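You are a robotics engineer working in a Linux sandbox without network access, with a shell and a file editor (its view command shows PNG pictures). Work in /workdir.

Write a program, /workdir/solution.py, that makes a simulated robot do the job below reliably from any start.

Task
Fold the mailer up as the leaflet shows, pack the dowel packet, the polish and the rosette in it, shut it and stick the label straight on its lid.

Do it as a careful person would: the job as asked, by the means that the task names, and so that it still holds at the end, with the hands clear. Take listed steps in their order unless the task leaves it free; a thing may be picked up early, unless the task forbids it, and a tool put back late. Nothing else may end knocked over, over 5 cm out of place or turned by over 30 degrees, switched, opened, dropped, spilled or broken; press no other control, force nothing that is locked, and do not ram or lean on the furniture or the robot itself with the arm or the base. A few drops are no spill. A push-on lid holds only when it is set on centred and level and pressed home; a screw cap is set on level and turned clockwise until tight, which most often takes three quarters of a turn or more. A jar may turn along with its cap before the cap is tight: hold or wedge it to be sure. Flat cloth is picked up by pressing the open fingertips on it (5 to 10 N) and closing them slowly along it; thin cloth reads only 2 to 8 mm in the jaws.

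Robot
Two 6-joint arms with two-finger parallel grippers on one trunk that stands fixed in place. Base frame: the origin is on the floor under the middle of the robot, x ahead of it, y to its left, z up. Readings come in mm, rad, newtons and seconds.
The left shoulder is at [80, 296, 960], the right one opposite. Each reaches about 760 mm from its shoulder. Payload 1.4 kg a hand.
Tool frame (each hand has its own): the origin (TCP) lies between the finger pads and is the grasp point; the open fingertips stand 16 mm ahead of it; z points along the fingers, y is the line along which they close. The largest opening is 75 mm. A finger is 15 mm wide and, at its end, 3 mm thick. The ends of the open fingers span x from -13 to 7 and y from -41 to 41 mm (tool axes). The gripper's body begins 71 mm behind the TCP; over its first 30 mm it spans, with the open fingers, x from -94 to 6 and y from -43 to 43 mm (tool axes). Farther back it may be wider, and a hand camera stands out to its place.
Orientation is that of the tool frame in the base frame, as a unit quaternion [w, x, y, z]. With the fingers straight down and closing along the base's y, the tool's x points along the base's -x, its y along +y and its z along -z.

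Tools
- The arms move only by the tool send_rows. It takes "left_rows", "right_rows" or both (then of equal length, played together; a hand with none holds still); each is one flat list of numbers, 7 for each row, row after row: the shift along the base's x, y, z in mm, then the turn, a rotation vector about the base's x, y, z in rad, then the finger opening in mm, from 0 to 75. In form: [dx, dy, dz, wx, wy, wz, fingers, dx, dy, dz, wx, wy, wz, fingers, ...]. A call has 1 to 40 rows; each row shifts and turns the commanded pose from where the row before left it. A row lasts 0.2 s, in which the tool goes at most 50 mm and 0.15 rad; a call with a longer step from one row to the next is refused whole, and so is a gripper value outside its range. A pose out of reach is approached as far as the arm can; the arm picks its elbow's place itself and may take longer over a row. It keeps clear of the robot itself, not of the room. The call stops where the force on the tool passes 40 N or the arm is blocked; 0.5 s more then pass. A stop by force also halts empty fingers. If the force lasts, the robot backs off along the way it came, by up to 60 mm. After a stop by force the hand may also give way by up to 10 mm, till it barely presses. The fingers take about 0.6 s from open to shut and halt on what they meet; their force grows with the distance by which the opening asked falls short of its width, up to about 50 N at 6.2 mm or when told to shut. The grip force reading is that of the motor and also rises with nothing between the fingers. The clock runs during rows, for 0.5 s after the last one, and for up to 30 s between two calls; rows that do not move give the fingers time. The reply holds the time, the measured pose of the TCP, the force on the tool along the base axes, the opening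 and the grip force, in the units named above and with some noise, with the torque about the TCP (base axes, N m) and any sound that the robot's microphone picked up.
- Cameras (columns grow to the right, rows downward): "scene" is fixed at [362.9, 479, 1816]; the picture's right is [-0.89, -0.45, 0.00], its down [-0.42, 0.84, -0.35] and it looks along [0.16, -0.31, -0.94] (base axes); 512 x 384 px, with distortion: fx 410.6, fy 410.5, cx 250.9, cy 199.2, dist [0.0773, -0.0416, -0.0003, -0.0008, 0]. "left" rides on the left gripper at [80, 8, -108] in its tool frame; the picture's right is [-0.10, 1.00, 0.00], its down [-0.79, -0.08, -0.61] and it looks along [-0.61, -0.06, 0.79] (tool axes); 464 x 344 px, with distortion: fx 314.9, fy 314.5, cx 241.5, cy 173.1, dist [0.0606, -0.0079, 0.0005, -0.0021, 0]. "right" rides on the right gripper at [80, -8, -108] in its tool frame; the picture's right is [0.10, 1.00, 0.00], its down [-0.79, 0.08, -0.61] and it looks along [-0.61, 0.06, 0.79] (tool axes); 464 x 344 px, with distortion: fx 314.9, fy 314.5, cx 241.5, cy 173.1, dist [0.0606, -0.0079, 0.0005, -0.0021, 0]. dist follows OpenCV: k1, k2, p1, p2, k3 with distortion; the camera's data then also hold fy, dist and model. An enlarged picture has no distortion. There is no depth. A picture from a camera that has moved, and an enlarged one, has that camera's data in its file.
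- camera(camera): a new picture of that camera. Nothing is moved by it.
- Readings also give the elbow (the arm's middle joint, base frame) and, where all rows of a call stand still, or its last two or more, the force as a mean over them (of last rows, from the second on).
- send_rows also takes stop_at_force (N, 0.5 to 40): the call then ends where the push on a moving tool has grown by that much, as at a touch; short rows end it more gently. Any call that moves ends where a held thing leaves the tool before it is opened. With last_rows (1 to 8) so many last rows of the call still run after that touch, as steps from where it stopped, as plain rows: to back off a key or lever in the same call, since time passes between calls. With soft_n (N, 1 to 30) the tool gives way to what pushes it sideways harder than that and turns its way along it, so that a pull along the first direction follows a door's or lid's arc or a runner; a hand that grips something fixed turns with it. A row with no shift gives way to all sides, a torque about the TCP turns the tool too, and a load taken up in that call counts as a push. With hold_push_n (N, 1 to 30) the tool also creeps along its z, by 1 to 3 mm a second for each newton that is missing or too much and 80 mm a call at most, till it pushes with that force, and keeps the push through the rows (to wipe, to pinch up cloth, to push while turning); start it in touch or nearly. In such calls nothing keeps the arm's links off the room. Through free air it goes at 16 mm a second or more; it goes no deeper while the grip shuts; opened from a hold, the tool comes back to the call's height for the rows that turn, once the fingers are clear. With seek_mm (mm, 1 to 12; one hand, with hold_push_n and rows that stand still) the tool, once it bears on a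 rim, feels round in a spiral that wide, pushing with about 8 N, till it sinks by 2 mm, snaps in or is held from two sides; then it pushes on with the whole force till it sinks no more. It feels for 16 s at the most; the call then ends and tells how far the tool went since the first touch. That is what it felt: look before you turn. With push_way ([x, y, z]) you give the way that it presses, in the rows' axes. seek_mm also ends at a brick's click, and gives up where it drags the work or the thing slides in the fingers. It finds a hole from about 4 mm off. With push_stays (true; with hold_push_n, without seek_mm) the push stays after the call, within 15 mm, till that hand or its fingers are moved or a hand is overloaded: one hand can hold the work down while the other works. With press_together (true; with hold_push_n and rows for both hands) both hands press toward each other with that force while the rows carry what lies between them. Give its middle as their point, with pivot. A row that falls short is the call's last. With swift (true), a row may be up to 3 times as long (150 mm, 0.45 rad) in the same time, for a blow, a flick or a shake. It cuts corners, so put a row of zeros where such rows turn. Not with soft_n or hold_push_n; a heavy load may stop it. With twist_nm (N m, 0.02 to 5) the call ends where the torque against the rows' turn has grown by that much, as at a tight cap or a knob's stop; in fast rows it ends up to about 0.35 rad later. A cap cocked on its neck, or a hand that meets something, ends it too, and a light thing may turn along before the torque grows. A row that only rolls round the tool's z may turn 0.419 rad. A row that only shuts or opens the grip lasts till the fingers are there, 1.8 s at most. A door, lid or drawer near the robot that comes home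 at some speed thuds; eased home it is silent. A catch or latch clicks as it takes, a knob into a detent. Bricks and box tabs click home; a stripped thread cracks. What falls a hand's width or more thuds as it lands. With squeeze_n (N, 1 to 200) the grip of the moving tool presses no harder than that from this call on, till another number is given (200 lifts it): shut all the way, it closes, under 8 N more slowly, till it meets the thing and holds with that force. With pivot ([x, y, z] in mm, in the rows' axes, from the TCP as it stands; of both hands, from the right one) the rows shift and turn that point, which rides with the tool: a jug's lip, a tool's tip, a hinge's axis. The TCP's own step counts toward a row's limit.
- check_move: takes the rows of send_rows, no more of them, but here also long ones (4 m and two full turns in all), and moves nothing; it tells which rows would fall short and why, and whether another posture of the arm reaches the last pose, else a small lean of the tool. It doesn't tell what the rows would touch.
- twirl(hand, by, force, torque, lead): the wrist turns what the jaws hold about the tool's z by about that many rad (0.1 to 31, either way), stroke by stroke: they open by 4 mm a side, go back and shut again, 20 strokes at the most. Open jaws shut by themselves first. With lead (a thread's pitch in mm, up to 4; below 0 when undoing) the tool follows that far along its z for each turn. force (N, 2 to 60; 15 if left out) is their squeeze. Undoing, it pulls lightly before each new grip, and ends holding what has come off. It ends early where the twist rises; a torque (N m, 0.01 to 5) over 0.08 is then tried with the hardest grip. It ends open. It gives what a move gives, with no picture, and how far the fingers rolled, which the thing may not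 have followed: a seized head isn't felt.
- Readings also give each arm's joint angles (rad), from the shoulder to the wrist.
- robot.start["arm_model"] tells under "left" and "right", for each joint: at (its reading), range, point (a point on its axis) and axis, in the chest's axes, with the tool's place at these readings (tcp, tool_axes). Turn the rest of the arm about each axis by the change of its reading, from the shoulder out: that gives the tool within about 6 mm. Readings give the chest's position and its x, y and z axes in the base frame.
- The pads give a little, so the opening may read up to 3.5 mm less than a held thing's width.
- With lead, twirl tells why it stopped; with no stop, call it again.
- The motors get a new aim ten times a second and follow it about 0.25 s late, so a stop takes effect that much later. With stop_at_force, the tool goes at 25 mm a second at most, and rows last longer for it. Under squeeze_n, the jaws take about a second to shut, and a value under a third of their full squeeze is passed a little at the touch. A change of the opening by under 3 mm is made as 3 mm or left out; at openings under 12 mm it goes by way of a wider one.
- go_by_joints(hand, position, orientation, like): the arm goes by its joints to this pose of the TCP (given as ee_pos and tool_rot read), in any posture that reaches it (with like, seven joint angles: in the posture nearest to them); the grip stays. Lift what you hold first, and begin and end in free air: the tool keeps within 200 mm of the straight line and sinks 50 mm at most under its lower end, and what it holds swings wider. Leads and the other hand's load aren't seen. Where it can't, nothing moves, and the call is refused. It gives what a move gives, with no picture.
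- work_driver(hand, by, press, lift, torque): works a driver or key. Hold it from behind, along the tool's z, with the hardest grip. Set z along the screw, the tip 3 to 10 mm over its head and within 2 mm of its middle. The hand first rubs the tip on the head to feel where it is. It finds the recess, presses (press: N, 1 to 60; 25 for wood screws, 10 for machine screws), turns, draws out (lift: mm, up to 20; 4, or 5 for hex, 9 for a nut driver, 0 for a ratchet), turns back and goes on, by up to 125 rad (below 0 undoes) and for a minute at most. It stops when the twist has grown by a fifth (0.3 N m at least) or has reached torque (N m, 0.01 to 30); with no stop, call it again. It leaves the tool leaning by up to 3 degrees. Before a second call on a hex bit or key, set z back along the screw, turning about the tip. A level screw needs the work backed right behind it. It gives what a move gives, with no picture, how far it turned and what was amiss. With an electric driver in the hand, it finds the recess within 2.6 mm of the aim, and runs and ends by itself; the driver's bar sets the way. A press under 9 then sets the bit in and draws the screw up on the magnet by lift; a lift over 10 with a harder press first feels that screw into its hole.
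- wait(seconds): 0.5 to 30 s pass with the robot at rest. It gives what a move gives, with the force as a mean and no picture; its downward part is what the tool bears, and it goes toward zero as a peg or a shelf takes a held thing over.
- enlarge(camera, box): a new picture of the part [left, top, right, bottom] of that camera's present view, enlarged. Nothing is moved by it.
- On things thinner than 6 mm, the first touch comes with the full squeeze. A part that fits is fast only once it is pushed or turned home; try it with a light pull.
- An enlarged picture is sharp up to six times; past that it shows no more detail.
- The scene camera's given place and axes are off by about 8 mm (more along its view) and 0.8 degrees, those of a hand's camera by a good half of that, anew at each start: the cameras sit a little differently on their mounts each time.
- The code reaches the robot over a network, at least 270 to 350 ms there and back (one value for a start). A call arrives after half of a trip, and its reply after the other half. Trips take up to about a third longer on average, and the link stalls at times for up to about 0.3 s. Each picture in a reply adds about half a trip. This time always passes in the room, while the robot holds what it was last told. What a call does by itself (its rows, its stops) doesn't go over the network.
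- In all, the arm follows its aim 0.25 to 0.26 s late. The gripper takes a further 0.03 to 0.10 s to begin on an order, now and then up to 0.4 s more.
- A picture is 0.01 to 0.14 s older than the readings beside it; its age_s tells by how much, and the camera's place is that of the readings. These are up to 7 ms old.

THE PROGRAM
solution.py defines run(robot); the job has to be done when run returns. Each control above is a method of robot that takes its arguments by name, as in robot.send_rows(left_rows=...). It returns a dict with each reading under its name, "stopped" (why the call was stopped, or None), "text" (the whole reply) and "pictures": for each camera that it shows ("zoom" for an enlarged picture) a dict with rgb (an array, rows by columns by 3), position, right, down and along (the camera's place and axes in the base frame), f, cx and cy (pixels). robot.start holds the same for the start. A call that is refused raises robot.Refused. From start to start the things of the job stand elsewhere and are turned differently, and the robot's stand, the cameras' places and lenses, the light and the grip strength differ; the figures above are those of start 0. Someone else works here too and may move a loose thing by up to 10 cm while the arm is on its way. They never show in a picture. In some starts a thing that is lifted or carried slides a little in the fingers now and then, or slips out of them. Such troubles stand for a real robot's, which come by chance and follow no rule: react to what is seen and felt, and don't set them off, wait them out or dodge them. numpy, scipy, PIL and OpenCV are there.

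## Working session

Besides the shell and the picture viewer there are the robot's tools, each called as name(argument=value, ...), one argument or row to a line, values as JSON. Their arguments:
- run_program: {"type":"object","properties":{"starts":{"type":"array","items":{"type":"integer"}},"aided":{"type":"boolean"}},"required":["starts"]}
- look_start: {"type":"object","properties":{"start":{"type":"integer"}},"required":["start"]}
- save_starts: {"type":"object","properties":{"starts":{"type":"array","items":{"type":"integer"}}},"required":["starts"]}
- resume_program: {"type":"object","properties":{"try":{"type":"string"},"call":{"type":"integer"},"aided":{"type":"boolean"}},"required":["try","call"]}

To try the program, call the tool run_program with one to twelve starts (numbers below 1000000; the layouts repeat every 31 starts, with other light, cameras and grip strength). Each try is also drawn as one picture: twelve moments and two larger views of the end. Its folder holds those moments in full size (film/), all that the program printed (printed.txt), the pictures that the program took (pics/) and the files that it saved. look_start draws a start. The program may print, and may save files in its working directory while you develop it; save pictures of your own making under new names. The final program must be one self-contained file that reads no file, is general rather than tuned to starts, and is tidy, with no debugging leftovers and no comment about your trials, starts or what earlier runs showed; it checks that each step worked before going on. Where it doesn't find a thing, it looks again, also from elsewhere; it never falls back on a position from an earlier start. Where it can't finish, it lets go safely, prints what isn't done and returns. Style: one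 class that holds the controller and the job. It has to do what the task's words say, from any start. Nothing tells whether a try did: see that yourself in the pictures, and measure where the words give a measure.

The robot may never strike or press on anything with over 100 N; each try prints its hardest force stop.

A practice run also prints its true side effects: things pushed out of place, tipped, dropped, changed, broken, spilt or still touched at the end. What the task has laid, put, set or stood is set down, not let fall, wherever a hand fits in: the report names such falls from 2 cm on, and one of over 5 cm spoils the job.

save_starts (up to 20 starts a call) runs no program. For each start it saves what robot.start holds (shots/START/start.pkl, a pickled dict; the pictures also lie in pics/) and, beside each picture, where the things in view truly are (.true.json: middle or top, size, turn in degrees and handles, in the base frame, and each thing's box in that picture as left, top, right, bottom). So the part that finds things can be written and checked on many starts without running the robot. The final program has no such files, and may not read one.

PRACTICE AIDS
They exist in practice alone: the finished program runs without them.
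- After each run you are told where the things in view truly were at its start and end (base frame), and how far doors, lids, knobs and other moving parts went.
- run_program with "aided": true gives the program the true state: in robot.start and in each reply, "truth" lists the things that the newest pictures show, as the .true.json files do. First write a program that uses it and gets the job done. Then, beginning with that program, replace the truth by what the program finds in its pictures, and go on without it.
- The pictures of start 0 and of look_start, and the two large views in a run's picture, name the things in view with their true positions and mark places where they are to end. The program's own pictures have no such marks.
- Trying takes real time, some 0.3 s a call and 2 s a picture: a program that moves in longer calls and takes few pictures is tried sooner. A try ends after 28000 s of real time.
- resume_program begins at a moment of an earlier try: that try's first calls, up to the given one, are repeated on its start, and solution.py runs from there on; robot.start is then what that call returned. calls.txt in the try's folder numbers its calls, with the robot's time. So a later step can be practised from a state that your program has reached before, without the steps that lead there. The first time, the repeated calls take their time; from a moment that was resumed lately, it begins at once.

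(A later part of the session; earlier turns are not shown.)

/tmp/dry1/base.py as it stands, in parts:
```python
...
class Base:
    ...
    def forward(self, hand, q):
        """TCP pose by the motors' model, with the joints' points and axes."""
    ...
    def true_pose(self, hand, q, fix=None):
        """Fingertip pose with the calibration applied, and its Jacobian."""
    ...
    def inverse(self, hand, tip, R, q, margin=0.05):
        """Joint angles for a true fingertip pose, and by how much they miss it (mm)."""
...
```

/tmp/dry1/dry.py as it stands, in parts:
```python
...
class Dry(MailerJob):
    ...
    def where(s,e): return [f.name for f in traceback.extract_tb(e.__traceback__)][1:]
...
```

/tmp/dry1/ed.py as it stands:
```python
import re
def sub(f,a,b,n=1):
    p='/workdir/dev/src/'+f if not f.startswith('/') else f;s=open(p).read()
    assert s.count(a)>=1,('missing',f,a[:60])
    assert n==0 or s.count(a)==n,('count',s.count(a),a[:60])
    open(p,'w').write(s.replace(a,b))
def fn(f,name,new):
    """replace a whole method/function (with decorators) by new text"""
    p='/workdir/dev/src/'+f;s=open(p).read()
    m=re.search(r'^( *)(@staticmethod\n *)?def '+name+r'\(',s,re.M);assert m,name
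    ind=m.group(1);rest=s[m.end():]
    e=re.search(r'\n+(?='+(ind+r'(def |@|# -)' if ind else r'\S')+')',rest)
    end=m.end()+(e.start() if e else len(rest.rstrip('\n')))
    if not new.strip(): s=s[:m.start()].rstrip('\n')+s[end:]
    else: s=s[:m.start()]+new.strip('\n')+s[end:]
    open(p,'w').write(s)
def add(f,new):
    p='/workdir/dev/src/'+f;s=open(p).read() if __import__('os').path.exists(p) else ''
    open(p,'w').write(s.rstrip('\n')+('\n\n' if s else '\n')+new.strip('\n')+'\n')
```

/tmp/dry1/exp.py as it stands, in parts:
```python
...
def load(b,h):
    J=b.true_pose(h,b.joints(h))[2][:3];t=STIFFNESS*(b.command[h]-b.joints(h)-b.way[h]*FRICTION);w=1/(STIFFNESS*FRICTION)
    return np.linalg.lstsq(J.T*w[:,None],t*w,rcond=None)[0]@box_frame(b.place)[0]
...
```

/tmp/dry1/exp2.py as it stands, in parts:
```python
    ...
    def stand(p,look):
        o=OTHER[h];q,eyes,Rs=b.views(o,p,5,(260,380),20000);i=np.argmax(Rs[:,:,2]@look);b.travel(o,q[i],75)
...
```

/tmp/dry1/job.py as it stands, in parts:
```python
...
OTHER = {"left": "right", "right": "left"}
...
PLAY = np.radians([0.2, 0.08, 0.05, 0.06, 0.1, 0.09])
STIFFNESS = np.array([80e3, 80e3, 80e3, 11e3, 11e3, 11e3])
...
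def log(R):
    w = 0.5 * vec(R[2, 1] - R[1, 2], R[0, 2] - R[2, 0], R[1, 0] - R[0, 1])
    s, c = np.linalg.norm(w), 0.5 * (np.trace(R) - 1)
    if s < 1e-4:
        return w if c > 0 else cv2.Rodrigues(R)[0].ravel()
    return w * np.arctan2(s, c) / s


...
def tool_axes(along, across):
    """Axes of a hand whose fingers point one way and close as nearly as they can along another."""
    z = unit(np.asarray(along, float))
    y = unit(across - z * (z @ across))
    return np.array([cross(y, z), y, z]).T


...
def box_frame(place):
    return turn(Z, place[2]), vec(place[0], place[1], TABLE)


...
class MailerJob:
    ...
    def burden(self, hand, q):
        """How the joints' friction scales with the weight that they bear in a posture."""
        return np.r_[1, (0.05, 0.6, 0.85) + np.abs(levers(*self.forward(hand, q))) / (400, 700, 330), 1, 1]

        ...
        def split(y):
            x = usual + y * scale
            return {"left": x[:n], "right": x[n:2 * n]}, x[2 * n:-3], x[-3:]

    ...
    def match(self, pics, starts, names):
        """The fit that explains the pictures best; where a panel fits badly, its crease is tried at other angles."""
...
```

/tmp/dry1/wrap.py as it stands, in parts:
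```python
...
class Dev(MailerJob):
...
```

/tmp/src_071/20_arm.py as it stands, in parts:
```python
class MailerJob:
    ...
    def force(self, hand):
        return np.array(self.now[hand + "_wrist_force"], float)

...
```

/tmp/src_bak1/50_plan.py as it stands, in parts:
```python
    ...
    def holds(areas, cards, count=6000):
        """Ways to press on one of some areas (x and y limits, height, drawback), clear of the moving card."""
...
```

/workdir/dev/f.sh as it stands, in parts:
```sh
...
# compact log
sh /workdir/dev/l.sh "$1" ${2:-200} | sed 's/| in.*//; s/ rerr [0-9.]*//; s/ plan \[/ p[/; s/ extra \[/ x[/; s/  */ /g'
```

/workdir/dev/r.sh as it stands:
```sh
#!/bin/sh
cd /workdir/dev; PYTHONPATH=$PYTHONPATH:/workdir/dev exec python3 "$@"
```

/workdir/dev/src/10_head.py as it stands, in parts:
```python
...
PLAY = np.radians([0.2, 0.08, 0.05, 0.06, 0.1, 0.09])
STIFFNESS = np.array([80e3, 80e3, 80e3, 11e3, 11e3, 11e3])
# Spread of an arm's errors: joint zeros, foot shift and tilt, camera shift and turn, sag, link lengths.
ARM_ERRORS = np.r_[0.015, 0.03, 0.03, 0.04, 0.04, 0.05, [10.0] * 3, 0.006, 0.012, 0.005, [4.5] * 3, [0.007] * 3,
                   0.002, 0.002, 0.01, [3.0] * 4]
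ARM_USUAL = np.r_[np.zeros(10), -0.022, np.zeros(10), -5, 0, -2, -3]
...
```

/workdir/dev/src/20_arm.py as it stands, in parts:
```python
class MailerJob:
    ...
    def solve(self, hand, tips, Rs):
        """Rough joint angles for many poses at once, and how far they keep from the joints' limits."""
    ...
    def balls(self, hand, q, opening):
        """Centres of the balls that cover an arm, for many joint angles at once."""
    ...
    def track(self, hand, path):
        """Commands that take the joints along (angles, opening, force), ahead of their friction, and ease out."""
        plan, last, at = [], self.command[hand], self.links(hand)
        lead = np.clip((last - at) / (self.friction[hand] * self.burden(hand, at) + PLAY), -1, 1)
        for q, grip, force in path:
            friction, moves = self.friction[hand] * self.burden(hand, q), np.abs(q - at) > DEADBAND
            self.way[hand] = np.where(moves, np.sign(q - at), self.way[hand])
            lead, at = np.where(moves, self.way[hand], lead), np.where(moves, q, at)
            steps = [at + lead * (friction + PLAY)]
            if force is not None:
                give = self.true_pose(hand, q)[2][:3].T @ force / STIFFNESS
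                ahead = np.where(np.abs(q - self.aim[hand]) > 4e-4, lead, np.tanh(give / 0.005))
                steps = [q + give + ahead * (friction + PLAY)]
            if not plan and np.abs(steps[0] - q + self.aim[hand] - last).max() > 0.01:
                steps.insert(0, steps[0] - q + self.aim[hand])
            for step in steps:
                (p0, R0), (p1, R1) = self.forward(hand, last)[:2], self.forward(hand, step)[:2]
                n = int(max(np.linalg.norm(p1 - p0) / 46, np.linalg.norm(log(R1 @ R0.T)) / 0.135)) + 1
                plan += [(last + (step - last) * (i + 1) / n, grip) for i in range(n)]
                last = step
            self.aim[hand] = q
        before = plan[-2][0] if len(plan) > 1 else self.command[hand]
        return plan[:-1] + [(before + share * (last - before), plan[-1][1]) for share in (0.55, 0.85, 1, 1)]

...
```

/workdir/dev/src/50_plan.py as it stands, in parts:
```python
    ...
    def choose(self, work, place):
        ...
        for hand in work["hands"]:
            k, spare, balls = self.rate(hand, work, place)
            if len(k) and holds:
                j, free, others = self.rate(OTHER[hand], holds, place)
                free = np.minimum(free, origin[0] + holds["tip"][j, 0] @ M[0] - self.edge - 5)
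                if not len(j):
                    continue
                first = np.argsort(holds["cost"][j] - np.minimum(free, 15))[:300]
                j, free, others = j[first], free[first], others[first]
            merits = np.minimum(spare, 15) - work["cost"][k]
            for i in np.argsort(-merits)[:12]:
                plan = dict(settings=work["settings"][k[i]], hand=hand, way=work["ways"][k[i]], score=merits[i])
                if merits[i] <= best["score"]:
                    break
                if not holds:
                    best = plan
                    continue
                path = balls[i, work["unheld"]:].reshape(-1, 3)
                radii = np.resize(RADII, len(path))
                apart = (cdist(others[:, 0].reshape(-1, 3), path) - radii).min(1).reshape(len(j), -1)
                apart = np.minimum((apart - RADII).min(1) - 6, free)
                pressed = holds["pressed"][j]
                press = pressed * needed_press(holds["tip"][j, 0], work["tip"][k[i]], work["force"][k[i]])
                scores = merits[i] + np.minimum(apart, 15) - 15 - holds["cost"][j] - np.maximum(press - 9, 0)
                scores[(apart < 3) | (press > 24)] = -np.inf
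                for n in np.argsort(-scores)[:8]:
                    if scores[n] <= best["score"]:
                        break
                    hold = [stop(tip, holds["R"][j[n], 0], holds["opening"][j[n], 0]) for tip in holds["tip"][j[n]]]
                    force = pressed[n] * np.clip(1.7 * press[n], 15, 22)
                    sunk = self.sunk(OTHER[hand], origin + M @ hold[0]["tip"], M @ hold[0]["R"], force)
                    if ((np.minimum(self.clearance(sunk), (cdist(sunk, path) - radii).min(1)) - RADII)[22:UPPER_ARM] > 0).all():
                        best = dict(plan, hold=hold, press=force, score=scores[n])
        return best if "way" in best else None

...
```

```bash
cd /workdir/runs; grep -h -E "plan [lr]|hold [lr] tip|STOPPED" 091_start{8,9,13,11,2}/log.txt | grep -v " tipM.*plan\| plan \[" | sed 's/, /,/g; s/the commanded pose.*//' | cut -c1-170 | head -60; head -c 1500 091_start8/calls.txt | tail -3; sed -n '77,81p' 091_start8/calls.txt | cut -c1-700
```

```text
[53] plan left (0.6666666666666666,0.6,-2,1) 8.9 [59.8,9.2,5.4] [-0.3,-0.6,-0.7] [0.6,0.5,-0.7] 0.0 16.1
[59] STOPPED stopped in row 10 (right hand): the arm was blocked; 
[63] plan left (0.6666666666666666,0.6,-2,1) 8.7 [59.8,9.2,5.4] [-0.3,-0.6,-0.7] [0.6,0.5,-0.7] 0.0 16.1
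[70] STOPPED stopped in row 10 (right hand): the arm was blocked; 
[74] plan left (0.6666666666666666,0.6,-2,1) 9.8 [59.8,9.2,5.4] [-0.3,-0.6,-0.7] [0.6,0.5,-0.7] 0.0 16.1
[79] STOPPED stopped in row 9 (right hand): the arm was blocked; 
[83] plan left (0.6666666666666666,0.6,-2,1) 8.8 [59.8,9.2,5.4] [-0.3,-0.6,-0.7] [0.6,0.5,-0.7] 0.0 16.1
[89] STOPPED stopped in row 10 (right hand): the arm was blocked; 
[87] plan left (0.6666666666666666,0.6,-2,1) 8.9 [59.8,9.2,5.4] [-0.3,-0.6,-0.7] [0.6,0.5,-0.7] 0.0 16.1
[92] STOPPED stopped in row 10 (right hand): the arm was blocked; 
[96] plan left (0.6666666666666666,0.6,-2,1) 9.5 [59.8,9.2,5.4] [-0.3,-0.6,-0.7] [0.6,0.5,-0.7] 0.0 16.1
[101] STOPPED stopped in row 9 (right hand): the arm was blocked; 
[105] plan left (2.6666666666666665,0.6,-8,1) 10.3 [59.8,9.2,5.4] [-0.3,-0.6,-0.7] [0.6,0.5,-0.7] 0.0 16.1
[110] STOPPED stopped in row 10 (right hand): the arm was blocked; 
[114] plan left (0.6666666666666666,0.6,-2,1) 10.5 [59.8,9.2,5.4] [-0.3,-0.6,-0.7] [0.6,0.5,-0.7] 0.0 16.1
[119] STOPPED stopped in row 10 (right hand): the arm was blocked; 
[88] plan left (2.6666666666666665,0.6,-8,1) 7.3 [-63.1,4.7,5.8] [0.7,-0.3,-0.7] [-0.7,-0.1,-0.7] 0.0 15.0
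[93] hold r tipM [-67.5,7.4,-1.2] err [-4.4,2.7,-7.0] rerr 0.7 F [0.0,1.8,17.8] g 0.0
[118] plan right (1.5,75,(45,45),-15,1) 13.3 [-48.7,-5.0,3.3] [0.0,-0.0,-1.0] [0.1,1.0,0.0] 36.0 15.0
[125] hold l tipM [-49.0,-5.0,1.0] err [-0.3,0.1,-2.2] rerr 0.5 F [1.3,-1.5,18.4] g 35.9
[147] plan left (0.0,-27,5,0,-1) 11.9 [-20.6,-6.4,7.0] [0.5,0.2,-0.8] [-0.4,0.9,0.0] 62.0 16.7
[156] STOPPED stopped in row 11 (right hand): the arm was blocked (hand on something outside); 
[160] plan left (1.5,-27,5,-12,-1) 11.7 [-20.6,-6.4,7.0] [0.5,0.2,-0.8] [-0.4,0.9,0.0] 62.0 16.7
[165] STOPPED stopped in row 10 (right hand): the arm was blocked (hand on something outside); 
[169] plan left (0.0,27,5,0,-1) 12.1 [-5.7,2.9,7.6] [0.6,0.1,-0.7] [-0.2,1.0,0.0] 62.0 21.2
[174] STOPPED stopped in row 11 (right hand): the arm was blocked (hand on something outside); 
[180] plan left (0.0,-27,5,0,-1) 14.2 [-20.6,-6.4,7.0] [0.5,0.2,-0.8] [-0.4,0.9,0.0] 62.0 16.7
[186] STOPPED stopped in row 10 (right hand): the arm was blocked (hand on something outside); 
[110] plan left (4.666666666666666,0.4,-8,1) 5.5 [-59.0,-16.0,3.9] [0.5,0.1,-0.9] [-0.9,-0.1,-0.5] 0.0 15.0
[118] hold r tipM [-63.8,-20.6,-2.1] err [-4.7,-4.6,-6.0] rerr 1.5 F [0.3,-0.1,17.8] g 0.0
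[149] plan left (4.666666666666666,0.4,-8,1) 5.9 [-59.0,-16.0,3.9] [0.5,0.1,-0.9] [-0.9,-0.1,-0.5] 0.0 15.0
[155] hold r tipM [-66.8,-16.4,-2.0] err [-7.8,-0.4,-5.9] rerr 1.7 F [-0.4,0.8,18.1] g 0.0
[162] STOPPED stopped in row 5 (right hand): the force on the tool passed its limit at 40 N (the readings are from after the stop); 
[182] plan right (3.5,-75,(45,45),-35,1) 3.4 [43.8,7.2,5.5] [-0.3,-0.2,-0.9] [-0.5,0.8,-0.0] 36.0 15.0
[188] hold l tipM [43.0,7.4,1.3] err [-0.8,0.2,-4.2] rerr 0.9 F [0.6,0.1,17.5] g 36.0
[208] plan left (0.0,-27,5,0,-1) 14.2 [-26.8,-21.0,4.1] [0.1,-0.1,-1.0] [0.6,0.8,0.0] 36.0 15.6
[212] hold r tipM [-27.7,-24.9,0.5] err [-0.9,-3.9,-3.6] rerr 0.7 F [0.5,-0.4,18.4] g 36.0
[242] plan left (1.5,-52,(45,45),15,-1) 5.8 [-183.3,-20.0,7.7] [0.3,0.6,-0.8] [-0.8,0.6,0.2] 0.0 15.0
[246] hold r tipM [-188.2,-25.3,2.2] err [-4.9,-5.3,-5.5] rerr 1.6 F [0.0,0.0,17.7] g 0.0
[271] plan right (0.0,30,(45,45),0,1) -11.4 [-135.9,-4.0,6.2] [0.4,0.3,-0.9] [0.2,-1.0,-0.2] 0.0 22.0
[279] hold l tipM [-139.5,-2.2,0.1] err [-3.6,1.7,-6.1] rerr 1.3 F [-0.1,-0.8,24.5] g 0.0
[324] plan right (1.0,55,(0,30),315) -1.6 [123.9,-29.1,3.0] [-0.0,0.0,-1.0] [-0.1,1.0,0.0] 0.0 20.7
[328] hold l tipM [124.0,-23.9,-0.4] err [0.1,5.2,-3.5] rerr 1.1 F [0.4,-0.6,21.2] g 0.0
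[348] plan right (0.0,55,(0,30),0) 13.4 [50.6,-11.3,5.9] [-0.4,-0.1,-0.9] [0.3,-0.9,0.0] 36.0 15.0
[352] hold l tipM [54.5,-4.3,2.0] err [3.9,7.0,-3.9] rerr 1.5 F [-1.6,-0.4,14.5] g 36.0
[377] plan right (1.8666666666666667,42,(0,0),45) 14.8 [43.6,0.4,3.3] [-0.0,-0.0,-1.0] [0.2,-1.0,0.0] 36.0 15.0
[382] hold l tipM [43.7,2.6,1.7] err [0.1,2.2,-1.7] rerr 0.7 F [-0.7,-0.2,18.1] g 36.0
[55] plan left (4.666666666666666,0.4,-8,1) 4.5 [-59.0,-16.0,3.9] [0.5,0.1,-0.9] [-0.9,-0.1,-0.5] 0.0 15.0
[64] hold r tipM [-68.5,-13.1,-4.3] err [-9.5,2.9,-8.2] rerr 2.0 F [-0.4,0.7,18.8] g 0.0
[90] plan right (1.5,75,(45,45),-15,1) 13.3 [-48.7,-5.0,3.3] [0.0,-0.0,-1.0] [0.1,1.0,0.0] 36.0 15.0
[97] hold l tipM [-47.3,-2.7,1.2] err [1.4,2.3,-2.1] rerr 0.5 F [0.7,0.5,17.2] g 36.0
[118] plan left (0.0,27,5,0,-1) 11.8 [28.1,-11.1,7.9] [0.4,0.6,-0.7] [-0.8,0.6,0.0] 36.0 15.7
[128] STOPPED stopped in row 10 (right hand): the arm was blocked (hand on something outside); 
[134] plan left (3.0,-27,14,-12,-1) 11.5 [-24.0,-9.1,6.4] [0.4,0.2,-0.9] [-0.4,0.9,-0.0] 36.0 16.1
[141] hold r tipM [-31.3,-11.3,-1.7] err [-7.3,-2.1,-8.1] rerr 1.8 F [1.1,0.0,20.3] g 36.0
[158] plan left (2.0,52,(35,0),0,-1) -0.7 [-138.2,-36.3,8.3] [0.2,0.7,-0.7] [-1.0,0.1,-0.2] 0.0 15.0
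[163] hold r tipM [-147.1,-39.7,-0.3] err [-8.9,-3.4,-8.6] rerr 2.3 F [0.1,-0.6,18.6] g 0.0
[193] plan left (1.5,0,(45,45),15,-1) 7.3 [-177.6,-2.8,4.2] [0.1,-0.1,-1.0] [-0.5,-0.9,0.0] 36.0 15.0
[199] hold r tipM [-178.5,-3.8,0.4] err [-1.0,-1.0,-3.8] rerr 0.9 F [-1.4,-0.3,17.5] g 36.0
[227] plan left (1.5,0,(45,45),15,-1) 5.8 [-159.2,-37.3,7.2] [-0.3,0.6,-0.8] [-0.5,-0.8,-0.4] 0.0 17.1
77 236.5 s camera
78 239.3 s send_rows
7977 236.5 s camera
78 239.3 s send_rows
79 242.4 s send_rows
80 245.1 s send_rows
81 253.9 s send_rows
```

```bash
cd /workdir/dev; cat > /tmp/t1.py <<'EOF'
from wrap import *
import re,ast
rows=[]
for d in sorted(glob.glob('/workdir/runs/091_*')):
    L=open(d+'/log.txt').read().split('\n');sts=sorted(int(f.split('_')[-1][:-4]) for f in glob.glob(d+'/st_*.pkl'))
    for i,l in enumerate(L):
        m=re.match(r'\[(\d+)\] plan (left|right) .*\) [-\d.]+ (\[.*?\]) (\[.*?\]) (\[.*?\]) ([\d.]+) ([\d.]+)$',l)
        if not m or float(m[7])==0: continue
        n=int(m[1]);b=Dev.__new__(Dev);b.__dict__.update(pickle.load(open(f'{d}/st_{max(s for s in sts if s<=n)}.pkl','rb')))
        h=OTHER[m[2]];tip,z,y=(np.array(ast.literal_eval(m[k])) for k in(3,4,5));F=float(m[7])
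        res=next((('BLOCK'+('o' if 'outside' in x else ' ')) if 'STOPPED' in x else 'ok    ' for x in L[i+1:i+8] if 'STOPPED' in x or ' hold ' in x and 'tipM' in x),None)
        if not res: continue
        M,o=box_frame(b.place);R=M@tool_axes(z,y)
        try: q=b.inverse(h,o+M@tip,R)
        except Failure: continue
        J=b.true_pose(h,q)[2];give=-F*J[2]/STIFFNESS;lag=give+np.tanh(give/.005)*(b.friction[h]*b.burden(h,q)+PLAY)
        p0,R0=b.forward(h,q)[:2];p1,R1=b.forward(h,q+lag)[:2];dp=p1-p0
        rows.append((round(np.linalg.norm(dp),1),res,d[-2:],h[0],F,'tool',(dp@R0).round(),'base',dp.round(),'rot',np.degrees(np.linalg.norm(log(R1@R0.T))).round(1),np.degrees(lag).round(1)))
seen=set()
for r in sorted(rows,key=lambda r:r[0]):
    if (r[0],r[1]) in seen or r[0]<35: continue
    seen.add((r[0],r[1]));print(*r)
EOF
./r.sh /tmp/t1.py | sed 's/  */ /g; s/\. / /g' | cut -c1-130
```

```text
35.5 ok 11 l 15.0 tool [ -0 -26 25.] base [-25 -2 -26.] rot 5.4 [ 0 3.8 2.3 -2.4 -3.9 -0.1]
50.5 ok 13 l 15.0 tool [11 23 43.] base [-19 16 -44.] rot 5.4 [ 0 5.2 2.6 -3.6 3.3 0 ]
51.1 ok t2 l 15.0 tool [11 26 43.] base [-22 17 -43.] rot 5.9 [ 0 5.3 2.6 -3.1 3.3 0 ]
54.6 ok 11 l 15.0 tool [ 38 -37 12.] base [-45 16 -27.] rot 9.8 [ 0 4 2.7 2.5 3.6 -0.4]
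56.3 ok 11 l 20.7 tool [-14 42 35.] base [-43 9 -35.] rot 9.3 [-0 5.3 3.2 -1 5.6 0.1]
66.7 ok t1 l 15.3 tool [-1 58 32.] base [-20 25 -58.] rot 10.4 [ 0 5.2 2.3 -5.7 10.1 -2.8]
69.4 ok 11 l 15.0 tool [-31 28 55.] base [-13 26 -63.] rot 8.6 [ 0 5.8 2.5 -5.8 8.2 -0.1]
72.6 ok t1 l 17.3 tool [ 64 -18 29.] base [-59 14 -41.] rot 12.0 [ 0 5.9 3.5 2.6 1.6 -0.5]
81.8 ok 11 r 15.6 tool [ 18 -42 68.] base [-25 -36 -69.] rot 9.5 [-0 6.9 3.5 -1.2 2.3 0.2]
82.1 ok t2 r 15.0 tool [-20 39 70.] base [-28 -24 -73.] rot 9.3 [-0 6.7 3.1 -2.7 -5.8 -0.3]
96.5 ok 11 r 15.0 tool [96 7 -7.] base [-54 -61 -52.] rot 17.6 [-0 5.1 3.3 9 4.9 -1.5]
102.9 ok 11 l 22.0 tool [-79 -22 62.] base [-52 22 -86.] rot 16.7 [ 0 7.5 3.6 -3.9 -14.7 -2 ]
106.0 ok 11 r 15.0 tool [40 95 22.] base [-55 -59 -68.] rot 17.8 [-0 6.2 3.6 7 -6.8 2.6]
107.6 ok 11 r 15.0 tool [42 97 23.] base [-56 -60 -69.] rot 18.0 [-0 6.3 3.7 7 -6.9 2.6]
113.7 ok t2 r 15.0 tool [65 93 9.] base [-46 -71 -77.] rot 20.1 [-0 6.3 3.6 8.1 7 1.4]
118.0 ok t1 r 15.0 tool [111 37 15.] base [-32 -86 -74.] rot 19.7 [-0 6.6 4 8.7 4.4 0 ]
118.8 ok t1 r 15.0 tool [111 39 16.] base [-32 -86 -75.] rot 19.8 [-0 6.7 4 8.6 4.4 0 ]
119.1 ok t1 r 15.0 tool [111 40 17.] base [-32 -86 -76.] rot 19.8 [-0 6.7 4.1 8.5 4.5 0 ]
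119.5 ok t1 r 15.0 tool [110 42 18.] base [-32 -86 -76.] rot 19.8 [-0 6.9 4.1 8.2 4.7 0 ]
125.9 ok t2 r 17.1 tool [ 20 123 16.] base [-51 -83 -80.] rot 22.5 [-0 6.8 4 9.4 6.7 2.3]
129.3 ok t1 r 15.0 tool [123 25 32.] base [ -48 -51 -109.] rot 17.8 [ -0 7.9 4.1 4.1 -10.3 2.6]
132.1 ok t6 r 15.0 tool [125 30 29.] base [ -58 -48 -109.] rot 18.5 [-0 7.9 4.1 5.1 -9.9 2.6]
132.3 ok t6 r 15.0 tool [125 30 29.] base [ -58 -48 -109.] rot 18.5 [-0 7.9 4.1 5.2 -9.9 2.6]
138.1 ok 13 r 15.0 tool [ -5 133 37.] base [ -48 -57 -116.] rot 19.9 [ -0 7.8 4 6.3 -11.1 3.1]
141.5 ok t2 r 15.0 tool [ 21 137 30.] base [ -61 -76 -103.] rot 21.9 [-0 7.5 4.3 9.5 -5.5 2.6]
143.9 ok t2 r 16.1 tool [136 9 45.] base [ -54 -77 -109.] rot 20.9 [-0 8.8 4.6 7.6 1.5 -0.3]
151.9 BLOCK t3 r 15.0 tool [ 77 129 18.] base [ -49 -63 -130.] rot 21.1 [-0 8.2 4.2 8.2 -9.8 3.6]
152.3 BLOCKo t1 r 17.0 tool [101 103 48.] base [ -62 -90 -106.] rot 23.7 [-0 8.7 5 9.6 1.5 1.9]
156.5 BLOCK t6 r 15.0 tool [ 80 134 11.] base [ -64 -61 -129.] rot 22.5 [-0 8.1 4.4 9.9 -9 3.7]
160.8 BLOCKo 14 r 15.0 tool [148 60 17.] base [ -56 -67 -135.] rot 22.4 [-0 8.6 4.7 9.1 -7.9 2.6]
165.7 BLOCKo 13 r 16.7 tool [161 18 33.] base [ -68 -89 -122.] rot 24.4 [-0 9.1 5.1 10.1 1.1 0.1]
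166.2 BLOCKo t0 r 15.0 tool [143 83 18.] base [ -51 -89 -131.] rot 23.9 [-0 8.5 4.9 10.4 -6 2.4]
170.2 BLOCK t9 r 16.1 tool [ 88 142 30.] base [ -60 -91 -131.] rot 24.8 [-0 8.9 5.1 10.6 -7.7 3.2]
174.1 BLOCKo t2 r 15.7 tool [158 71 22.] base [ -65 -86 -137.] rot 25.2 [-0 9.2 4.9 10.6 5.6 -0.3]
177.2 BLOCK t8 r 16.1 tool [ 22 176 -7.] base [ -77 -102 -123.] rot 28.9 [-0 7.9 4.7 15.4 -2.1 3.3]
205.2 BLOCK t0 r 15.0 tool [ 30 202 -14.] base [ -65 -114 -157.] rot 31.4 [-0 8.7 5.2 16.2 2.3 3.1]
221.2 BLOCKo 13 r 21.2 tool [221 -7 9.] base [-100 -122 -156.] rot 33.4 [-0 11.3 6.5 15.4 -2.6 0.1]
221.9 BLOCK t5 r 15.0 tool [ 5 219 -33.] base [ -65 -118 -176.] rot 33.6 [-0 8.9 5.2 18.2 1.6 3.7]
```

```bash
cd /workdir/dev; cat > /tmp/e1.py <<'EOF'
from ed import *
sub('10_head.py','''STIFFNESS = np.array([80e3, 80e3, 80e3, 11e3, 11e3, 11e3])
''','''STIFFNESS = np.array([80e3, 80e3, 80e3, 11e3, 11e3, 11e3])
# An arm counts as blocked if its command lies much farther off than this.
MOST_LAG = 138.0
''')
sub('20_arm.py','''                give = self.true_pose(hand, q)[2][:3].T @ force / STIFFNESS
                ahead = np.where(np.abs(q - self.aim[hand]) > 4e-4, lead, np.tanh(give / 0.005))
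                steps = [q + give + ahead * (friction + PLAY)]
''','''                J = self.true_pose(hand, q)[2][:3]
                give = J.T @ force / STIFFNESS
                give += np.where(np.abs(q - self.aim[hand]) > 4e-4, lead, np.tanh(give / 0.005)) * (friction + PLAY)
                steps = [q + give * MOST_LAG / max(np.linalg.norm(J @ give), MOST_LAG)]
''')
sub('50_plan.py','''                j, free, others = j[first], free[first], others[first]
''','''                j, free, others = j[first], free[first], others[first]
                q = self.solve(OTHER[hand], origin + holds["tip"][j, 0] @ M.T, M @ holds["R"][j, 0])[0]
                give, hardest = self.pressing(OTHER[hand], q)
''')
sub('50_plan.py','''                scores = merits[i] + np.minimum(apart, 15) - 15 - holds["cost"][j] - np.maximum(press - 9, 0)
                scores[(apart < 3) | (press > 24)] = -np.inf
''','''                force = pressed * np.minimum(np.clip(1.7 * press, 15, 22), hardest)
                scores = merits[i] + np.minimum(apart, 15) - 15 - holds["cost"][j] - np.maximum(press - 0.55 * force, 0)
                scores[(apart < 3) | (press > 1.1 * force)] = -np.inf
''')
sub('50_plan.py','''                    force = pressed[n] * np.clip(1.7 * press[n], 15, 22)
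                    sunk = self.sunk(OTHER[hand], origin + M @ hold[0]["tip"], M @ hold[0]["R"], force)
''','''                    # The robot keeps the arms clear of itself as they are commanded, not as they stand.
                    sunk = self.balls(OTHER[hand], q[n] + force[n] * give[n], 0.0)
''')
sub('50_plan.py','''press=force, score''','''press=force[n], score''')
fn('50_plan.py','sunk','''    def pressing(self, hand, q):
        """For many postures: how far the joints give for each newton that the tips press down, and the most they can press."""
        tips = self.balls(hand, q[:, None] + 1e-3 * np.eye(7, 6), 0.0)[:, :, 0]
        J = 1e3 * (tips[:, :6] - tips[:, 6:])
        give = -J[..., 2] / STIFFNESS
        return give, (MOST_LAG - 20) / np.linalg.norm((give[..., None] * J).sum(1), axis=1)
''')
EOF
./r.sh /tmp/e1.py; sh build.sh; cd ../runs; for i in 3 14; do echo "== $i"; grep -vE "refine|unmoved|match|MARK|best|TEXT" 091_start$i/log.txt | sed 's/, /,/g; s/rerr //; s/the commanded pose.*//' | cut -c1-150 | awk 'NR>3' | head -42; done
```

```text
== 3
[56] seen [516.6,261.8,-115.3]  | true  (([514.0,266.0,743.0],-115.0),([510.0,268.0,741.0],-115.0)) 0.1
[56] fold lift the front wall None
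[57] target [456.6,261.8,12.2] ('left',19,array([456.60213597,261.76954712, 12.16489468]))
[62] touch l tipM [1.8,-104.4,-0.7] err [1.8,0.6,-0.7] 0.3 F [0.3,-0.1,8.5] g 0.0
[63] spread l tipM [1.3,-102.9,-0.2] err [1.3,2.0,0.4] 0.3 F [-0.4,-1.6,6.9] g 14.0
[65] taken l tipM [1.7,-107.2,1.0] err [1.7,-2.2,-2.7] 0.7 F [-0.9,1.8,-1.7] g 14.8
[66] slid l tipM [0.6,-107.2,1.2] err [0.6,-2.2,-2.6] 0.7 F [1.0,1.3,-0.4] g 15.6
[67] slid l tipM [-0.1,-106.0,1.5] err [-0.1,-1.0,-2.3] 0.6 F [-0.1,-0.6,0.8] g 18.0
[73] seen [457.6,255.1,-97.9]  | true  (([455.0,261.0,743.0],-98.0),([451.0,261.0,742.0],-98.0)) 0.4
[73] target [456.6,261.8,12.2] ('left',15,array([457.57240911,255.069452  ,  7.14377432]))
[78] touch l tipM [-0.5,-105.3,-1.5] err [-0.5,-0.4,-1.5] 0.2 F [-0.5,1.2,8.9] g 0.0
[79] spread l tipM [-4.3,-104.2,-1.4] err [-4.3,0.8,0.1] 0.9 F [-0.6,-3.0,8.1] g 13.6
[81] taken l tipM [-3.7,-106.8,-0.8] err [-3.7,-1.8,-3.5] 0.8 F [-0.6,1.8,-0.9] g 13.6
[82] slid l tipM [-0.1,-107.7,1.1] err [-0.1,-2.7,-1.5] 0.6 F [0.1,0.7,-0.7] g 18.0
[88] seen [444.2,253.0,-98.8]  | true fw=1 lfe=0 low=0 (([441.0,258.0,743.0],-99.0),([437.0,259.0,742.0],-99.0)) 0.3
[88] target [456.6,261.8,12.2] ('left',16,array([459.18440152,267.99359364, 13.71831644]))
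[93] touch l tipM [0.3,-102.0,-1.2] err [0.3,3.0,-1.2] 0.6 F [-0.9,2.3,8.5] g 0.0
[94] spread l tipM [-0.1,-101.0,-0.9] err [-0.1,4.0,0.3] 0.8 F [-0.7,-1.5,9.0] g 14.0
[96] taken l tipM [-0.2,-107.8,0.1] err [-0.2,-2.8,-3.0] 0.5 F [-1.2,1.1,-2.3] g 14.8
[97] slid l tipM [-0.3,-104.1,1.0] err [-0.3,0.9,-2.2] 0.5 F [-0.4,-0.2,0.2] g 18.4
[103] seen [440.9,270.6,-84.5]  | true fw=0 lfe=0 low=0 lbe=0 (([438.0,277.0,743.0],-84.0),([434.0,277.0,742.0],-84.0)) 0.3
[103] target [456.6,261.8,12.2] ('left',14,array([455.85743804,255.58917445, 12.96238637]))
[108] touch l tipM [1.5,-103.7,-1.6] err [1.5,1.3,-1.6] 0.7 F [-0.5,0.8,7.8] g 0.0
[109] spread l tipM [-2.7,-102.9,-1.4] err [-2.7,2.1,0.1] 1.2 F [0.5,-3.0,8.1] g 14.0
[111] taken l tipM [-2.3,-105.0,-0.4] err [-2.3,-0.0,-2.9] 0.4 F [1.3,0.4,-1.5] g 14.0
[112] slid l tipM [-1.9,-105.0,0.1] err [-1.9,0.0,-2.4] 0.5 F [-0.8,-0.1,0.5] g 16.0
[113] slid l tipM [-2.4,-104.6,2.9] err [-2.4,0.4,0.3] 0.4 F [-1.2,0.1,0.4] g 18.0
[121] seen [448.3,275.8,-59.0]  | true low=0 lwt=0 lbe=0 lw=0 (([445.0,284.0,743.0],-59.0),([441.0,282.0,742.0],-59.0)) 0.7
[121] target [456.6,261.8,12.2] ('left',10,array([463.3019368 ,260.80841294,  8.51417071]))
[128] touch l tipM [-2.7,-104.9,-0.3] err [-2.7,0.1,-0.4] 0.7 F [-0.4,-0.5,8.7] g 0.0
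[129] spread l tipM [-10.2,-103.6,-0.0] err [-10.2,1.4,0.3] 2.3 F [-1.7,-2.2,10.1] g 14.0
[131] taken l tipM [-3.3,-106.8,1.7] err [-3.3,-1.8,-2.2] 0.9 F [-0.7,-0.0,-1.3] g 14.0
[132] slid l tipM [-0.9,-104.9,4.4] err [-0.9,0.1,0.4] 0.3 F [-2.1,0.1,1.3] g 17.6
[140] seen [481.5,259.0,-52.8]  | true low=0 lwt=0 lbe=1 lw=1 (([478.0,268.0,743.0],-53.0),([475.0,266.0,742.0],-53.0)) 0.7
[140] target [456.6,261.8,12.2] ('left',10,array([451.53992693,258.97850262, 14.65566768]))
[145] touch l tipM [0.2,-104.1,-0.6] err [0.2,0.9,-0.6] 0.7 F [1.5,1.2,8.1] g 0.0
[146] spread l tipM [-6.6,-103.1,-0.2] err [-6.6,1.9,0.3] 1.7 F [-1.3,0.5,8.3] g 14.4
[148] taken l tipM [-3.8,-108.4,0.0] err [-3.8,-3.4,-3.7] 1.4 F [0.3,1.8,-0.6] g 14.4
[149] slid l tipM [-2.0,-104.1,1.2] err [-2.0,0.9,-2.6] 0.8 F [1.6,0.6,0.2] g 14.8
[150] slid l tipM [-0.5,-105.6,3.9] err [-0.5,-0.6,0.1] 0.4 F [-1.8,0.3,0.7] g 18.0
[158] seen [488.2,264.6,-12.9]  | true low=0 lwt=0 lbe=1 lw=1 (([482.0,275.0,743.0],-13.0),([481.0,271.0,742.0],-13.0)) 1.8
[158] fold lift the front wall None
== 14
[31] sight True [471.9,345.6,-102.2]
[54] survey left 10 36.3 True
[56] FAILURE the right camera cannot see the blank ['get_ready','survey']
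[58] sight True [472.9,345.6,-102.1]
[81] survey left 10 26.1 True
[105] survey right 10 55.6 True
[110] seen [464.6,343.0,-102.3]  | true  (([468.0,342.0,743.0],-102.0),([464.0,343.0,741.0],-102.0)) 0.1
[110] fold lift the front wall None
[111] target [509.6,283.0,32.7] ('left',16,array([464.5901055 ,298.02664672, 10.15739023]))
[116] touch l tipM [1.3,-104.9,-1.1] err [1.3,0.1,-1.1] 0.2 F [-0.0,1.0,8.4] g 0.0
[117] spread l tipM [6.2,-103.4,-0.7] err [6.2,1.6,0.4] 1.2 F [1.1,-2.4,7.3] g 13.8
[119] taken l tipM [3.1,-106.8,0.5] err [3.1,-1.8,-2.8] 0.8 F [-0.1,2.2,-1.3] g 13.8
[120] slid l tipM [0.6,-106.3,1.3] err [0.6,-1.3,-2.0] 1.0 F [-1.0,2.2,-0.6] g 13.8
[121] slid l tipM [-0.9,-105.4,3.1] err [-0.9,-0.4,-0.2] 0.3 F [-1.2,-1.1,0.7] g 18.2
[127] seen [435.6,303.4,-57.2] lfe=2 | true fw=0 bw=0 (([438.0,306.0,743.0],-57.0),([435.0,304.0,742.0],-57.0)) 0.6
[127] target [509.6,283.0,32.7] ('left',10,array([465.55930277,303.37749272, 10.25960089]))
[135] touch l tipM [-1.9,-103.3,-1.6] err [-1.9,1.7,-1.6] 0.5 F [0.7,0.6,10.4] g 0.0
[136] spread l tipM [-9.3,-102.5,-1.5] err [-9.3,2.4,0.0] 2.0 F [-1.1,-1.1,9.8] g 14.0
[138] taken l tipM [-5.5,-105.4,-1.1] err [-5.5,-0.4,-3.6] 1.4 F [-0.4,0.0,-0.6] g 14.0
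[139] slid l tipM [-2.2,-105.5,1.4] err [-2.2,-0.5,-1.1] 0.5 F [-0.9,-0.4,0.1] g 18.4
[145] seen [453.8,282.2,-48.9] t=12 lfe=2 | true fw=0 low=0 lbe=0 lw=0 (([456.0,285.0,743.0],-49.0),([453.0,282.0,742.0],-49.0)) 0.5
[145] target [509.6,283.0,32.7] ('left',9,array([453.82307395,297.22463657, 11.1018995 ]))
[150] touch l tipM [-3.6,-104.7,-1.6] err [-3.6,0.3,-1.6] 0.7 F [-0.8,1.0,8.2] g 0.0
[151] spread l tipM [-11.1,-103.1,-1.1] err [-11.1,1.9,0.5] 2.2 F [-1.1,-1.6,8.9] g 14.0
[153] taken l tipM [-3.3,-105.9,1.4] err [-3.3,-0.9,-1.5] 0.6 F [0.1,-0.1,-1.0] g 14.5
[154] slid l tipM [-2.0,-105.5,2.8] err [-2.0,-0.5,-0.1] 0.2 F [-1.1,0.2,0.7] g 18.2
[160] seen [466.7,281.9,-47.8] t=12 lfe=2 | true low=0 lbe=0 lw=0 (([469.0,285.0,743.0],-47.0),([466.0,282.0,742.0],-47.0)) 0.3
[160] target [509.6,283.0,32.7] ('left',8,array([451.67912344,281.88208413,  4.65325487]))
[168] touch l tipM [-2.7,-101.9,-1.6] err [-2.7,3.1,-1.6] 0.9 F [0.6,0.5,9.4] g 0.0
[169] spread l tipM [-10.5,-100.6,-1.1] err [-10.5,4.4,0.5] 2.0 F [-1.5,-1.9,9.4] g 14.3
[171] taken l tipM [-3.2,-104.8,1.3] err [-3.2,0.2,-1.6] 0.6 F [-0.5,0.3,-1.8] g 14.3
[172] slid l tipM [-16.4,-104.4,1.8] err [-16.4,0.6,-1.1] 3.3 F [-4.4,0.8,1.1] g 17.7
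[178] seen [481.1,268.9,-44.0] t=10 lfe=2 | true lfe=0 low=0 lwt=0 lbe=1 lw=0 (([483.0,272.0,743.0],-44.0),([481.0,269.0,742.0],-44.0)) 0.3
[178] target [509.6,283.0,32.7] ('left',9,array([481.08552278,283.87887152, 15.9673163 ]))
[185] touch l tipM [-2.8,-105.3,0.6] err [-2.8,-0.3,0.6] 0.8 F [0.8,0.1,9.0] g 0.0
[186] spread l tipM [-9.9,-103.4,0.1] err [-9.9,1.6,-0.5] 2.2 F [-0.9,-3.8,10.8] g 14.5
[188] taken l tipM [-7.1,-106.0,1.7] err [-7.1,-1.0,-2.4] 1.5 F [1.0,0.4,-0.5] g 14.5
[189] slid l tipM [-18.7,-104.4,2.5] err [-18.7,0.6,-1.6] 3.7 F [-4.8,-1.1,1.9] g 17.5
[195] seen [481.8,269.9,-43.7] t=10 lfe=2 | true lfe=0 low=0 lwt=0 lbe=1 lw=0 (([484.0,273.0,743.0],-43.0),([482.0,270.0,742.0],-43.0)) 0.3
[195] target [509.6,283.0,32.7] ('left',9,array([481.76655689,284.94964487, 16.31220274]))
[200] touch l tipM [-3.4,-105.9,0.5] err [-3.4,-0.9,0.5] 0.7 F [-0.9,-0.5,9.3] g 0.0
[201] spread l tipM [-11.6,-103.2,-0.3] err [-11.6,1.8,-0.7] 2.2 F [-0.9,-3.5,11.1] g 14.3
```

```bash
cd /workdir/runs; for i in 1 2 6 11 13; do echo "== $i"; awk '/fold lift the front/{p=1} /MARK done|FAILURE/{p=0} p' 091_start$i/log.txt | grep -vE "refine|unmoved|match|MARK|best|TEXT|hold |touch|fold lift|STOPPED" | sed 's/, /,/g; s/rerr [0-9.]* //; s/ plan \[[^]]*\]//; s/ [lr] tipM//; s/ F \[[^]]*\]//; s/| in.*//; s/[lr][bfowi][ewt]=[0-9]* //g; s/extra //; s/ err / /' | awk '/plan/{sub(/\) .*/,")");l=$0;next} {if(l)print l;l="";print}' | cut -c1-100 | head -24; done; cat /tmp/dry1/out.txt | cut -c1-60,400-
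```

```text
== 1
[55] target [451.9,203.7,5.8] ('left',18,array([451.90470555,203.73843648,  5.81609602]))
[61] spread [7.5,-102.2,-0.2] [7.5,2.8,0.5] g 13.1
[63] taken [3.9,-106.2,0.6] [3.9,-1.2,-3.2] g 14.5
[64] slid [2.2,-107.4,1.5] [2.2,-2.4,-2.2] g 14.5
[65] slid [1.3,-105.1,2.3] [1.3,-0.1,-1.5] g 14.7
[66] slid [0.2,-105.6,3.7] [0.2,-0.6,-0.1] g 14.7
[67] slid [-0.1,-105.0,3.6] [-0.1,-0.0,-0.2] g 15.0
[68] slid [-1.4,-104.6,3.9] [-1.4,0.4,0.1] g 15.2
[72] seen [453.6,207.9,3.6] t=19 riw=-1 | true bw=0 l=0 (([441.0,217.0,743.0],4.0),([441.0,213.0,742
[72] plan left (5.0,0.6,-15,1)
[86] spread [-3.9,-102.7,0.3] [-3.9,2.3,-0.8] g 12.9
[88] [9] [0. 0. 0.] [-3.5,-104.5,6.5] [-3.5,-0.9,-1.6] g 13.1
[89] [18] [0.2 0.2 0.3] [-3.3,-103.7,11.7] [-3.3,-1.8,-4.1] g 13.1
[90] [27] [0.3 0.7 1.3] [-2.6,-101.9,17.0] [-2.6,-2.7,-6.1] g 13.3
[91] [36] [0.  1.4 2.7] [-1.2,-97.5,23.1] [-1.2,-2.2,-6.8] g 13.3
[92] [45] [-0.3  1.4  2.7] [-0.3,-92.7,29.6] [-0.3,-2.2,-6.3] g 13.6
[93] [45] [-0.5  1.4  2.6] [0.2,-92.5,30.1] [0.2,-1.9,-5.9] g 13.6
[95] peek fw=30 
== 2
[55] plan left (4.666666666666666,0.4,-8,1)
[70] spread [1.1,-101.8,-1.9] [1.1,3.2,-1.1] g 13.3
[72] [9] [0. 0. 0.] [-0.9,-105.2,4.7] [-0.9,-1.7,-1.0] g 13.3
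[73] [18] [0.1 0.2 0.3] [-0.6,-104.8,9.0] [-0.6,-3.0,-4.2] g 13.3
[74] [27] [-0.   0.8  1.4] [-0.4,-103.8,13.2] [-0.4,-4.6,-7.1] g 13.3
[75] [36] [-0.2  1.5  2.6] [0.6,-101.8,17.9] [0.6,-6.4,-8.9] g 13.3
[76] [45] [-0.4  1.5  2.6] [2.8,-96.9,25.6] [2.8,-6.3,-7.2] g 13.3
[77] [45] [-0.5  1.5  2.5] [2.5,-96.2,25.9] [2.5,-5.5,-6.8] g 13.3
[79] peek lw=0 fw=23 
== 6
[56] target [510.9,144.4,1.0] ('left',12,array([510.90760329,144.40759383,  0.96993292]))
[62] spread [-5.0,-102.6,-0.7] [-5.0,2.4,0.1] g 14.2
[64] taken [-2.0,-106.7,0.4] [-2.0,-1.7,-2.9] g 14.8
[65] slid [-1.1,-105.1,2.9] [-1.1,-0.1,-0.5] g 15.2
[66] slid [0.2,-104.8,3.0] [0.2,0.2,-0.3] g 17.9
[72] seen [495.1,205.8,-34.4] t=13 | true lw=0 (([496.0,213.0,743.0],-34.0),([494.0,210.0,742.0],-34
[72] target [510.9,144.4,1.0] ('left',6,array([510.09701932,145.77086675,  3.05124174]))
[80] spread [-8.3,-100.8,-1.1] [-8.3,4.2,-0.5] g 14.3
[82] taken [-2.8,-106.1,0.4] [-2.8,-1.1,-2.6] g 14.8
[83] slid [-1.5,-104.1,1.6] [-1.5,0.9,-1.3] g 15.4
[84] slid [-1.2,-103.0,2.2] [-1.2,2.0,-0.8] g 15.7
[88] seen [515.3,152.9,-1.6] t=7 | true lw=0 (([516.0,160.0,743.0],-1.0),([516.0,156.0,742.0],-1.0))
[88] plan left (2.6666666666666665,0.6,-8,-1)
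[101] spread [-0.1,-100.5,-0.8] [-0.1,4.5,0.1] g 14.0
[103] [9] [0. 0. 0.] [-0.7,-105.8,6.5] [-0.7,-2.3,-0.4] g 14.8
[104] [18] [-0.   0.3  0.2] [7.1,-101.0,25.1] [7.1,0.9,10.5] g 17.9
[105] [18] [-0.1 -0.4 -1.5] [9.8,-99.7,28.3] [9.8,2.2,13.7] g 17.9
[107] peek 
[117] plan left (5.0,0.6,-15,-1)
[134] spread [-1.2,-102.2,1.0] [-1.2,2.8,-0.2] g 14.5
[136] [9] [0. 0. 0.] [3.5,-107.8,17.3] [3.5,-4.3,8.5] g 18.1
[137] [18] [ 0.   0.1 -1.1] [4.3,-100.4,20.0] [4.3,1.5,3.6] g 18.1
[138] [27] [-0.2 -0.3 -1.7] [1.8,-96.8,23.1] [1.8,2.4,-0.7] g 18.1
[139] [36] [-0.3 -0.6 -1.6] [1.9,-91.9,29.9] [1.9,3.4,-0.6] g 18.1
== 11
[54] target [405.6,84.3,15.7] ('left',16,array([420.6424842 , 54.34606877,-21.82292654]))
[63] spread [-0.4,-102.4,-0.5] [-0.4,2.6,0.3] g 14.2
[65] taken [-0.1,-106.4,2.5] [-0.1,-1.4,-1.0] g 14.9
[66] slid [-0.5,-107.5,2.1] [-0.5,-2.5,-1.4] g 15.2
[67] slid [-1.3,-106.3,3.0] [-1.2,-1.3,-0.5] g 18.2
[73] seen [399.4,99.9,-100.9]  | true  (([403.0,104.0,743.0],-101.0),([399.0,104.0,742.0],-101.0)) 0
[73] target [405.6,84.3,15.7] ('right',18,array([414.36180382, 84.8868063 , 19.12673023]))
[83] spread [9.7,-103.8,-1.8] [9.7,1.2,0.2] g 13.9
[85] taken [3.6,-105.2,2.5] [3.6,-0.2,0.3] g 13.9
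[86] slid [2.3,-107.4,0.8] [2.2,-2.4,-1.5] g 14.2
[87] slid [-1.2,-104.9,1.2] [-1.2,0.1,-1.0] g 14.9
[88] slid [-1.0,-106.5,1.6] [-1.0,-1.5,-0.6] g 18.5
[96] seen [423.2,73.9,-29.0]  | true lw=0 (([425.0,82.0,743.0],-29.0),([423.0,78.0,742.0],-29.0)) 1.
[96] target [405.6,84.3,15.7] ('left',8,array([408.18671856, 88.85942095, 16.04619867]))
[102] spread [-7.9,-99.3,0.3] [-7.9,5.7,0.3] g 14.2
[104] taken [-2.4,-102.9,2.3] [-2.4,2.1,-2.0] g 14.5
[105] slid [-1.4,-102.8,3.1] [-1.4,2.2,-1.2] g 14.5
[106] slid [-0.1,-105.0,2.8] [-0.1,0.0,-1.5] g 14.5
[110] seen [408.5,89.5,14.5]  | true lw=0 l=0 (([408.0,98.0,743.0],15.0),([409.0,94.0,742.0],15.0)) 
[110] plan left (4.666666666666666,0.4,-8,1)
[128] spread [-1.0,-101.6,-0.7] [-1.0,3.4,-0.1] g 14.2
[130] [9] [0. 0. 0.] [-1.2,-105.5,6.4] [-1.2,-2.0,-0.5] g 14.2
[131] [18] [0.1 0.2 0.2] [-1.1,-104.7,10.2] [-1.1,-2.8,-4.1] g 14.2
[132] [27] [0.1 0.8 1.3] [-1.0,-103.2,16.5] [-1.0,-4.1,-4.9] g 14.5
== 13
[55] target [470.8,189.0,34.8] ('left',9,array([440.79782618,173.96698988,-10.22543091]))
[64] spread [-7.3,-101.3,-1.5] [-7.3,3.7,0.2] g 13.7
[66] taken [-4.2,-104.9,0.1] [-4.2,0.1,-2.4] g 13.7
[67] slid [-0.1,-105.0,1.6] [-0.1,-0.0,-0.9] g 13.7
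[68] slid [-0.8,-103.9,1.9] [-0.8,1.1,-0.6] g 13.7
[69] slid [-1.5,-105.3,2.7] [-1.5,-0.3,0.2] g 13.7
[73] seen [443.7,173.7,-11.5]  | true lw=0 l=0 (([439.0,177.0,743.0],-12.0),([438.0,173.0,742.0],-12
[73] target [470.8,189.0,34.8] ('left',7,array([473.66204564,188.68271868, 33.50199048]))
[80] spread [-8.9,-100.0,-1.3] [-8.9,5.0,-0.9] g 13.9
[82] taken [-8.7,-104.1,0.8] [-8.7,0.9,-1.9] g 14.1
[83] slid [-2.8,-104.3,1.8] [-2.8,0.7,-0.9] g 14.1
[84] slid [-3.6,-104.7,2.1] [-3.6,0.3,-0.6] g 14.1
[88] seen [471.7,191.0,30.6]  | true lw=0 l=0 (([464.0,193.0,743.0],31.0),([466.0,190.0,742.0],31.0)
[88] plan left (2.6666666666666665,0.6,-8,1)
[99] spread [-2.4,-101.1,-1.6] [-2.4,3.9,-1.0] g 13.4
[101] [9] [0. 0. 0.] [-4.3,-104.7,7.0] [-4.3,-1.1,0.7] g 13.4
[102] [18] [ 0.5  0.1 -0.3] [-3.9,-103.7,11.9] [-3.9,-1.8,-2.0] g 13.4
[103] [27] [0.8 0.5 0.2] [-2.6,-101.6,16.8] [-2.6,-2.5,-4.4] g 13.4
[104] [36] [0.8 1.2 1.4] [0.2,-98.3,22.8] [0.2,-2.9,-5.2] g 13.4
[105] [45] [0.4 1.7 2.4] [3.4,-93.6,30.8] [3.4,-3.1,-3.3] g 13.7
[106] [45] [-0.2  1.7  2.4] [4.5,-93.4,31.2] [4.5,-2.9,-2.9] g 13.7
[108] peek lw=0 fw=25 bw=1 
4  @2[433, 194, -111]  ltfw:l -10  rtfw:l 9 FAIL there is no
7   ltfw:l -8 FAIL there is no place at which the hands reac
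12   ltfw:l -8 FAIL there is no place at which the hands rea
16  @1[415, 254, -166]  ltfw:l 8  rtfw:l 11  ltl:r 11 @1[490
17  @1[461, 136, -11]  ltfw:l 0  rtfw:r 13  ltl:l 13 @1[551,ps']  | 1856s cpu 254
18  @1[450, 153, -13]  ltfw:l 0  rtfw:r 14  ltl:l 12  rtbw:lcpu 248
19   ltfw:l -11  rtfw:l 7 FAIL there is no place at which th
20  @1[467, 63, -10]  ltfw:l -8  rtfw:r 14  ltl:l 13  rtbw:l
21  @1[512, 137, -4]  ltfw:l -4  rtfw:r 13  ltl:l 10  rtbw:ls cpu 240
22   ltfw:l 9  rtfw:l 9  ltl:r 13  rtbw:r 8  rtfw:l -4  titr
23   ltfw:l -9  rtfw:l 6 FAIL there is no place at which the
24  @1[480, 202, -211]  ltfw:l 9  rtfw:l 5  ltl:r 15 @2[510,2s cpu 263
25   ltfw:l 1 @1[413, 209, 8]  rtfw:r 10  ltl:l 12  rtbw:l - 222
26  @1[459, 86, -15]  ltfw:l -2  rtfw:r 13  ltl:l 11  rtbw:l
27  @2[461, 292, 52]  ltfw:l 2 @1[416, 262, 14]  rtfw:r 9  l
```

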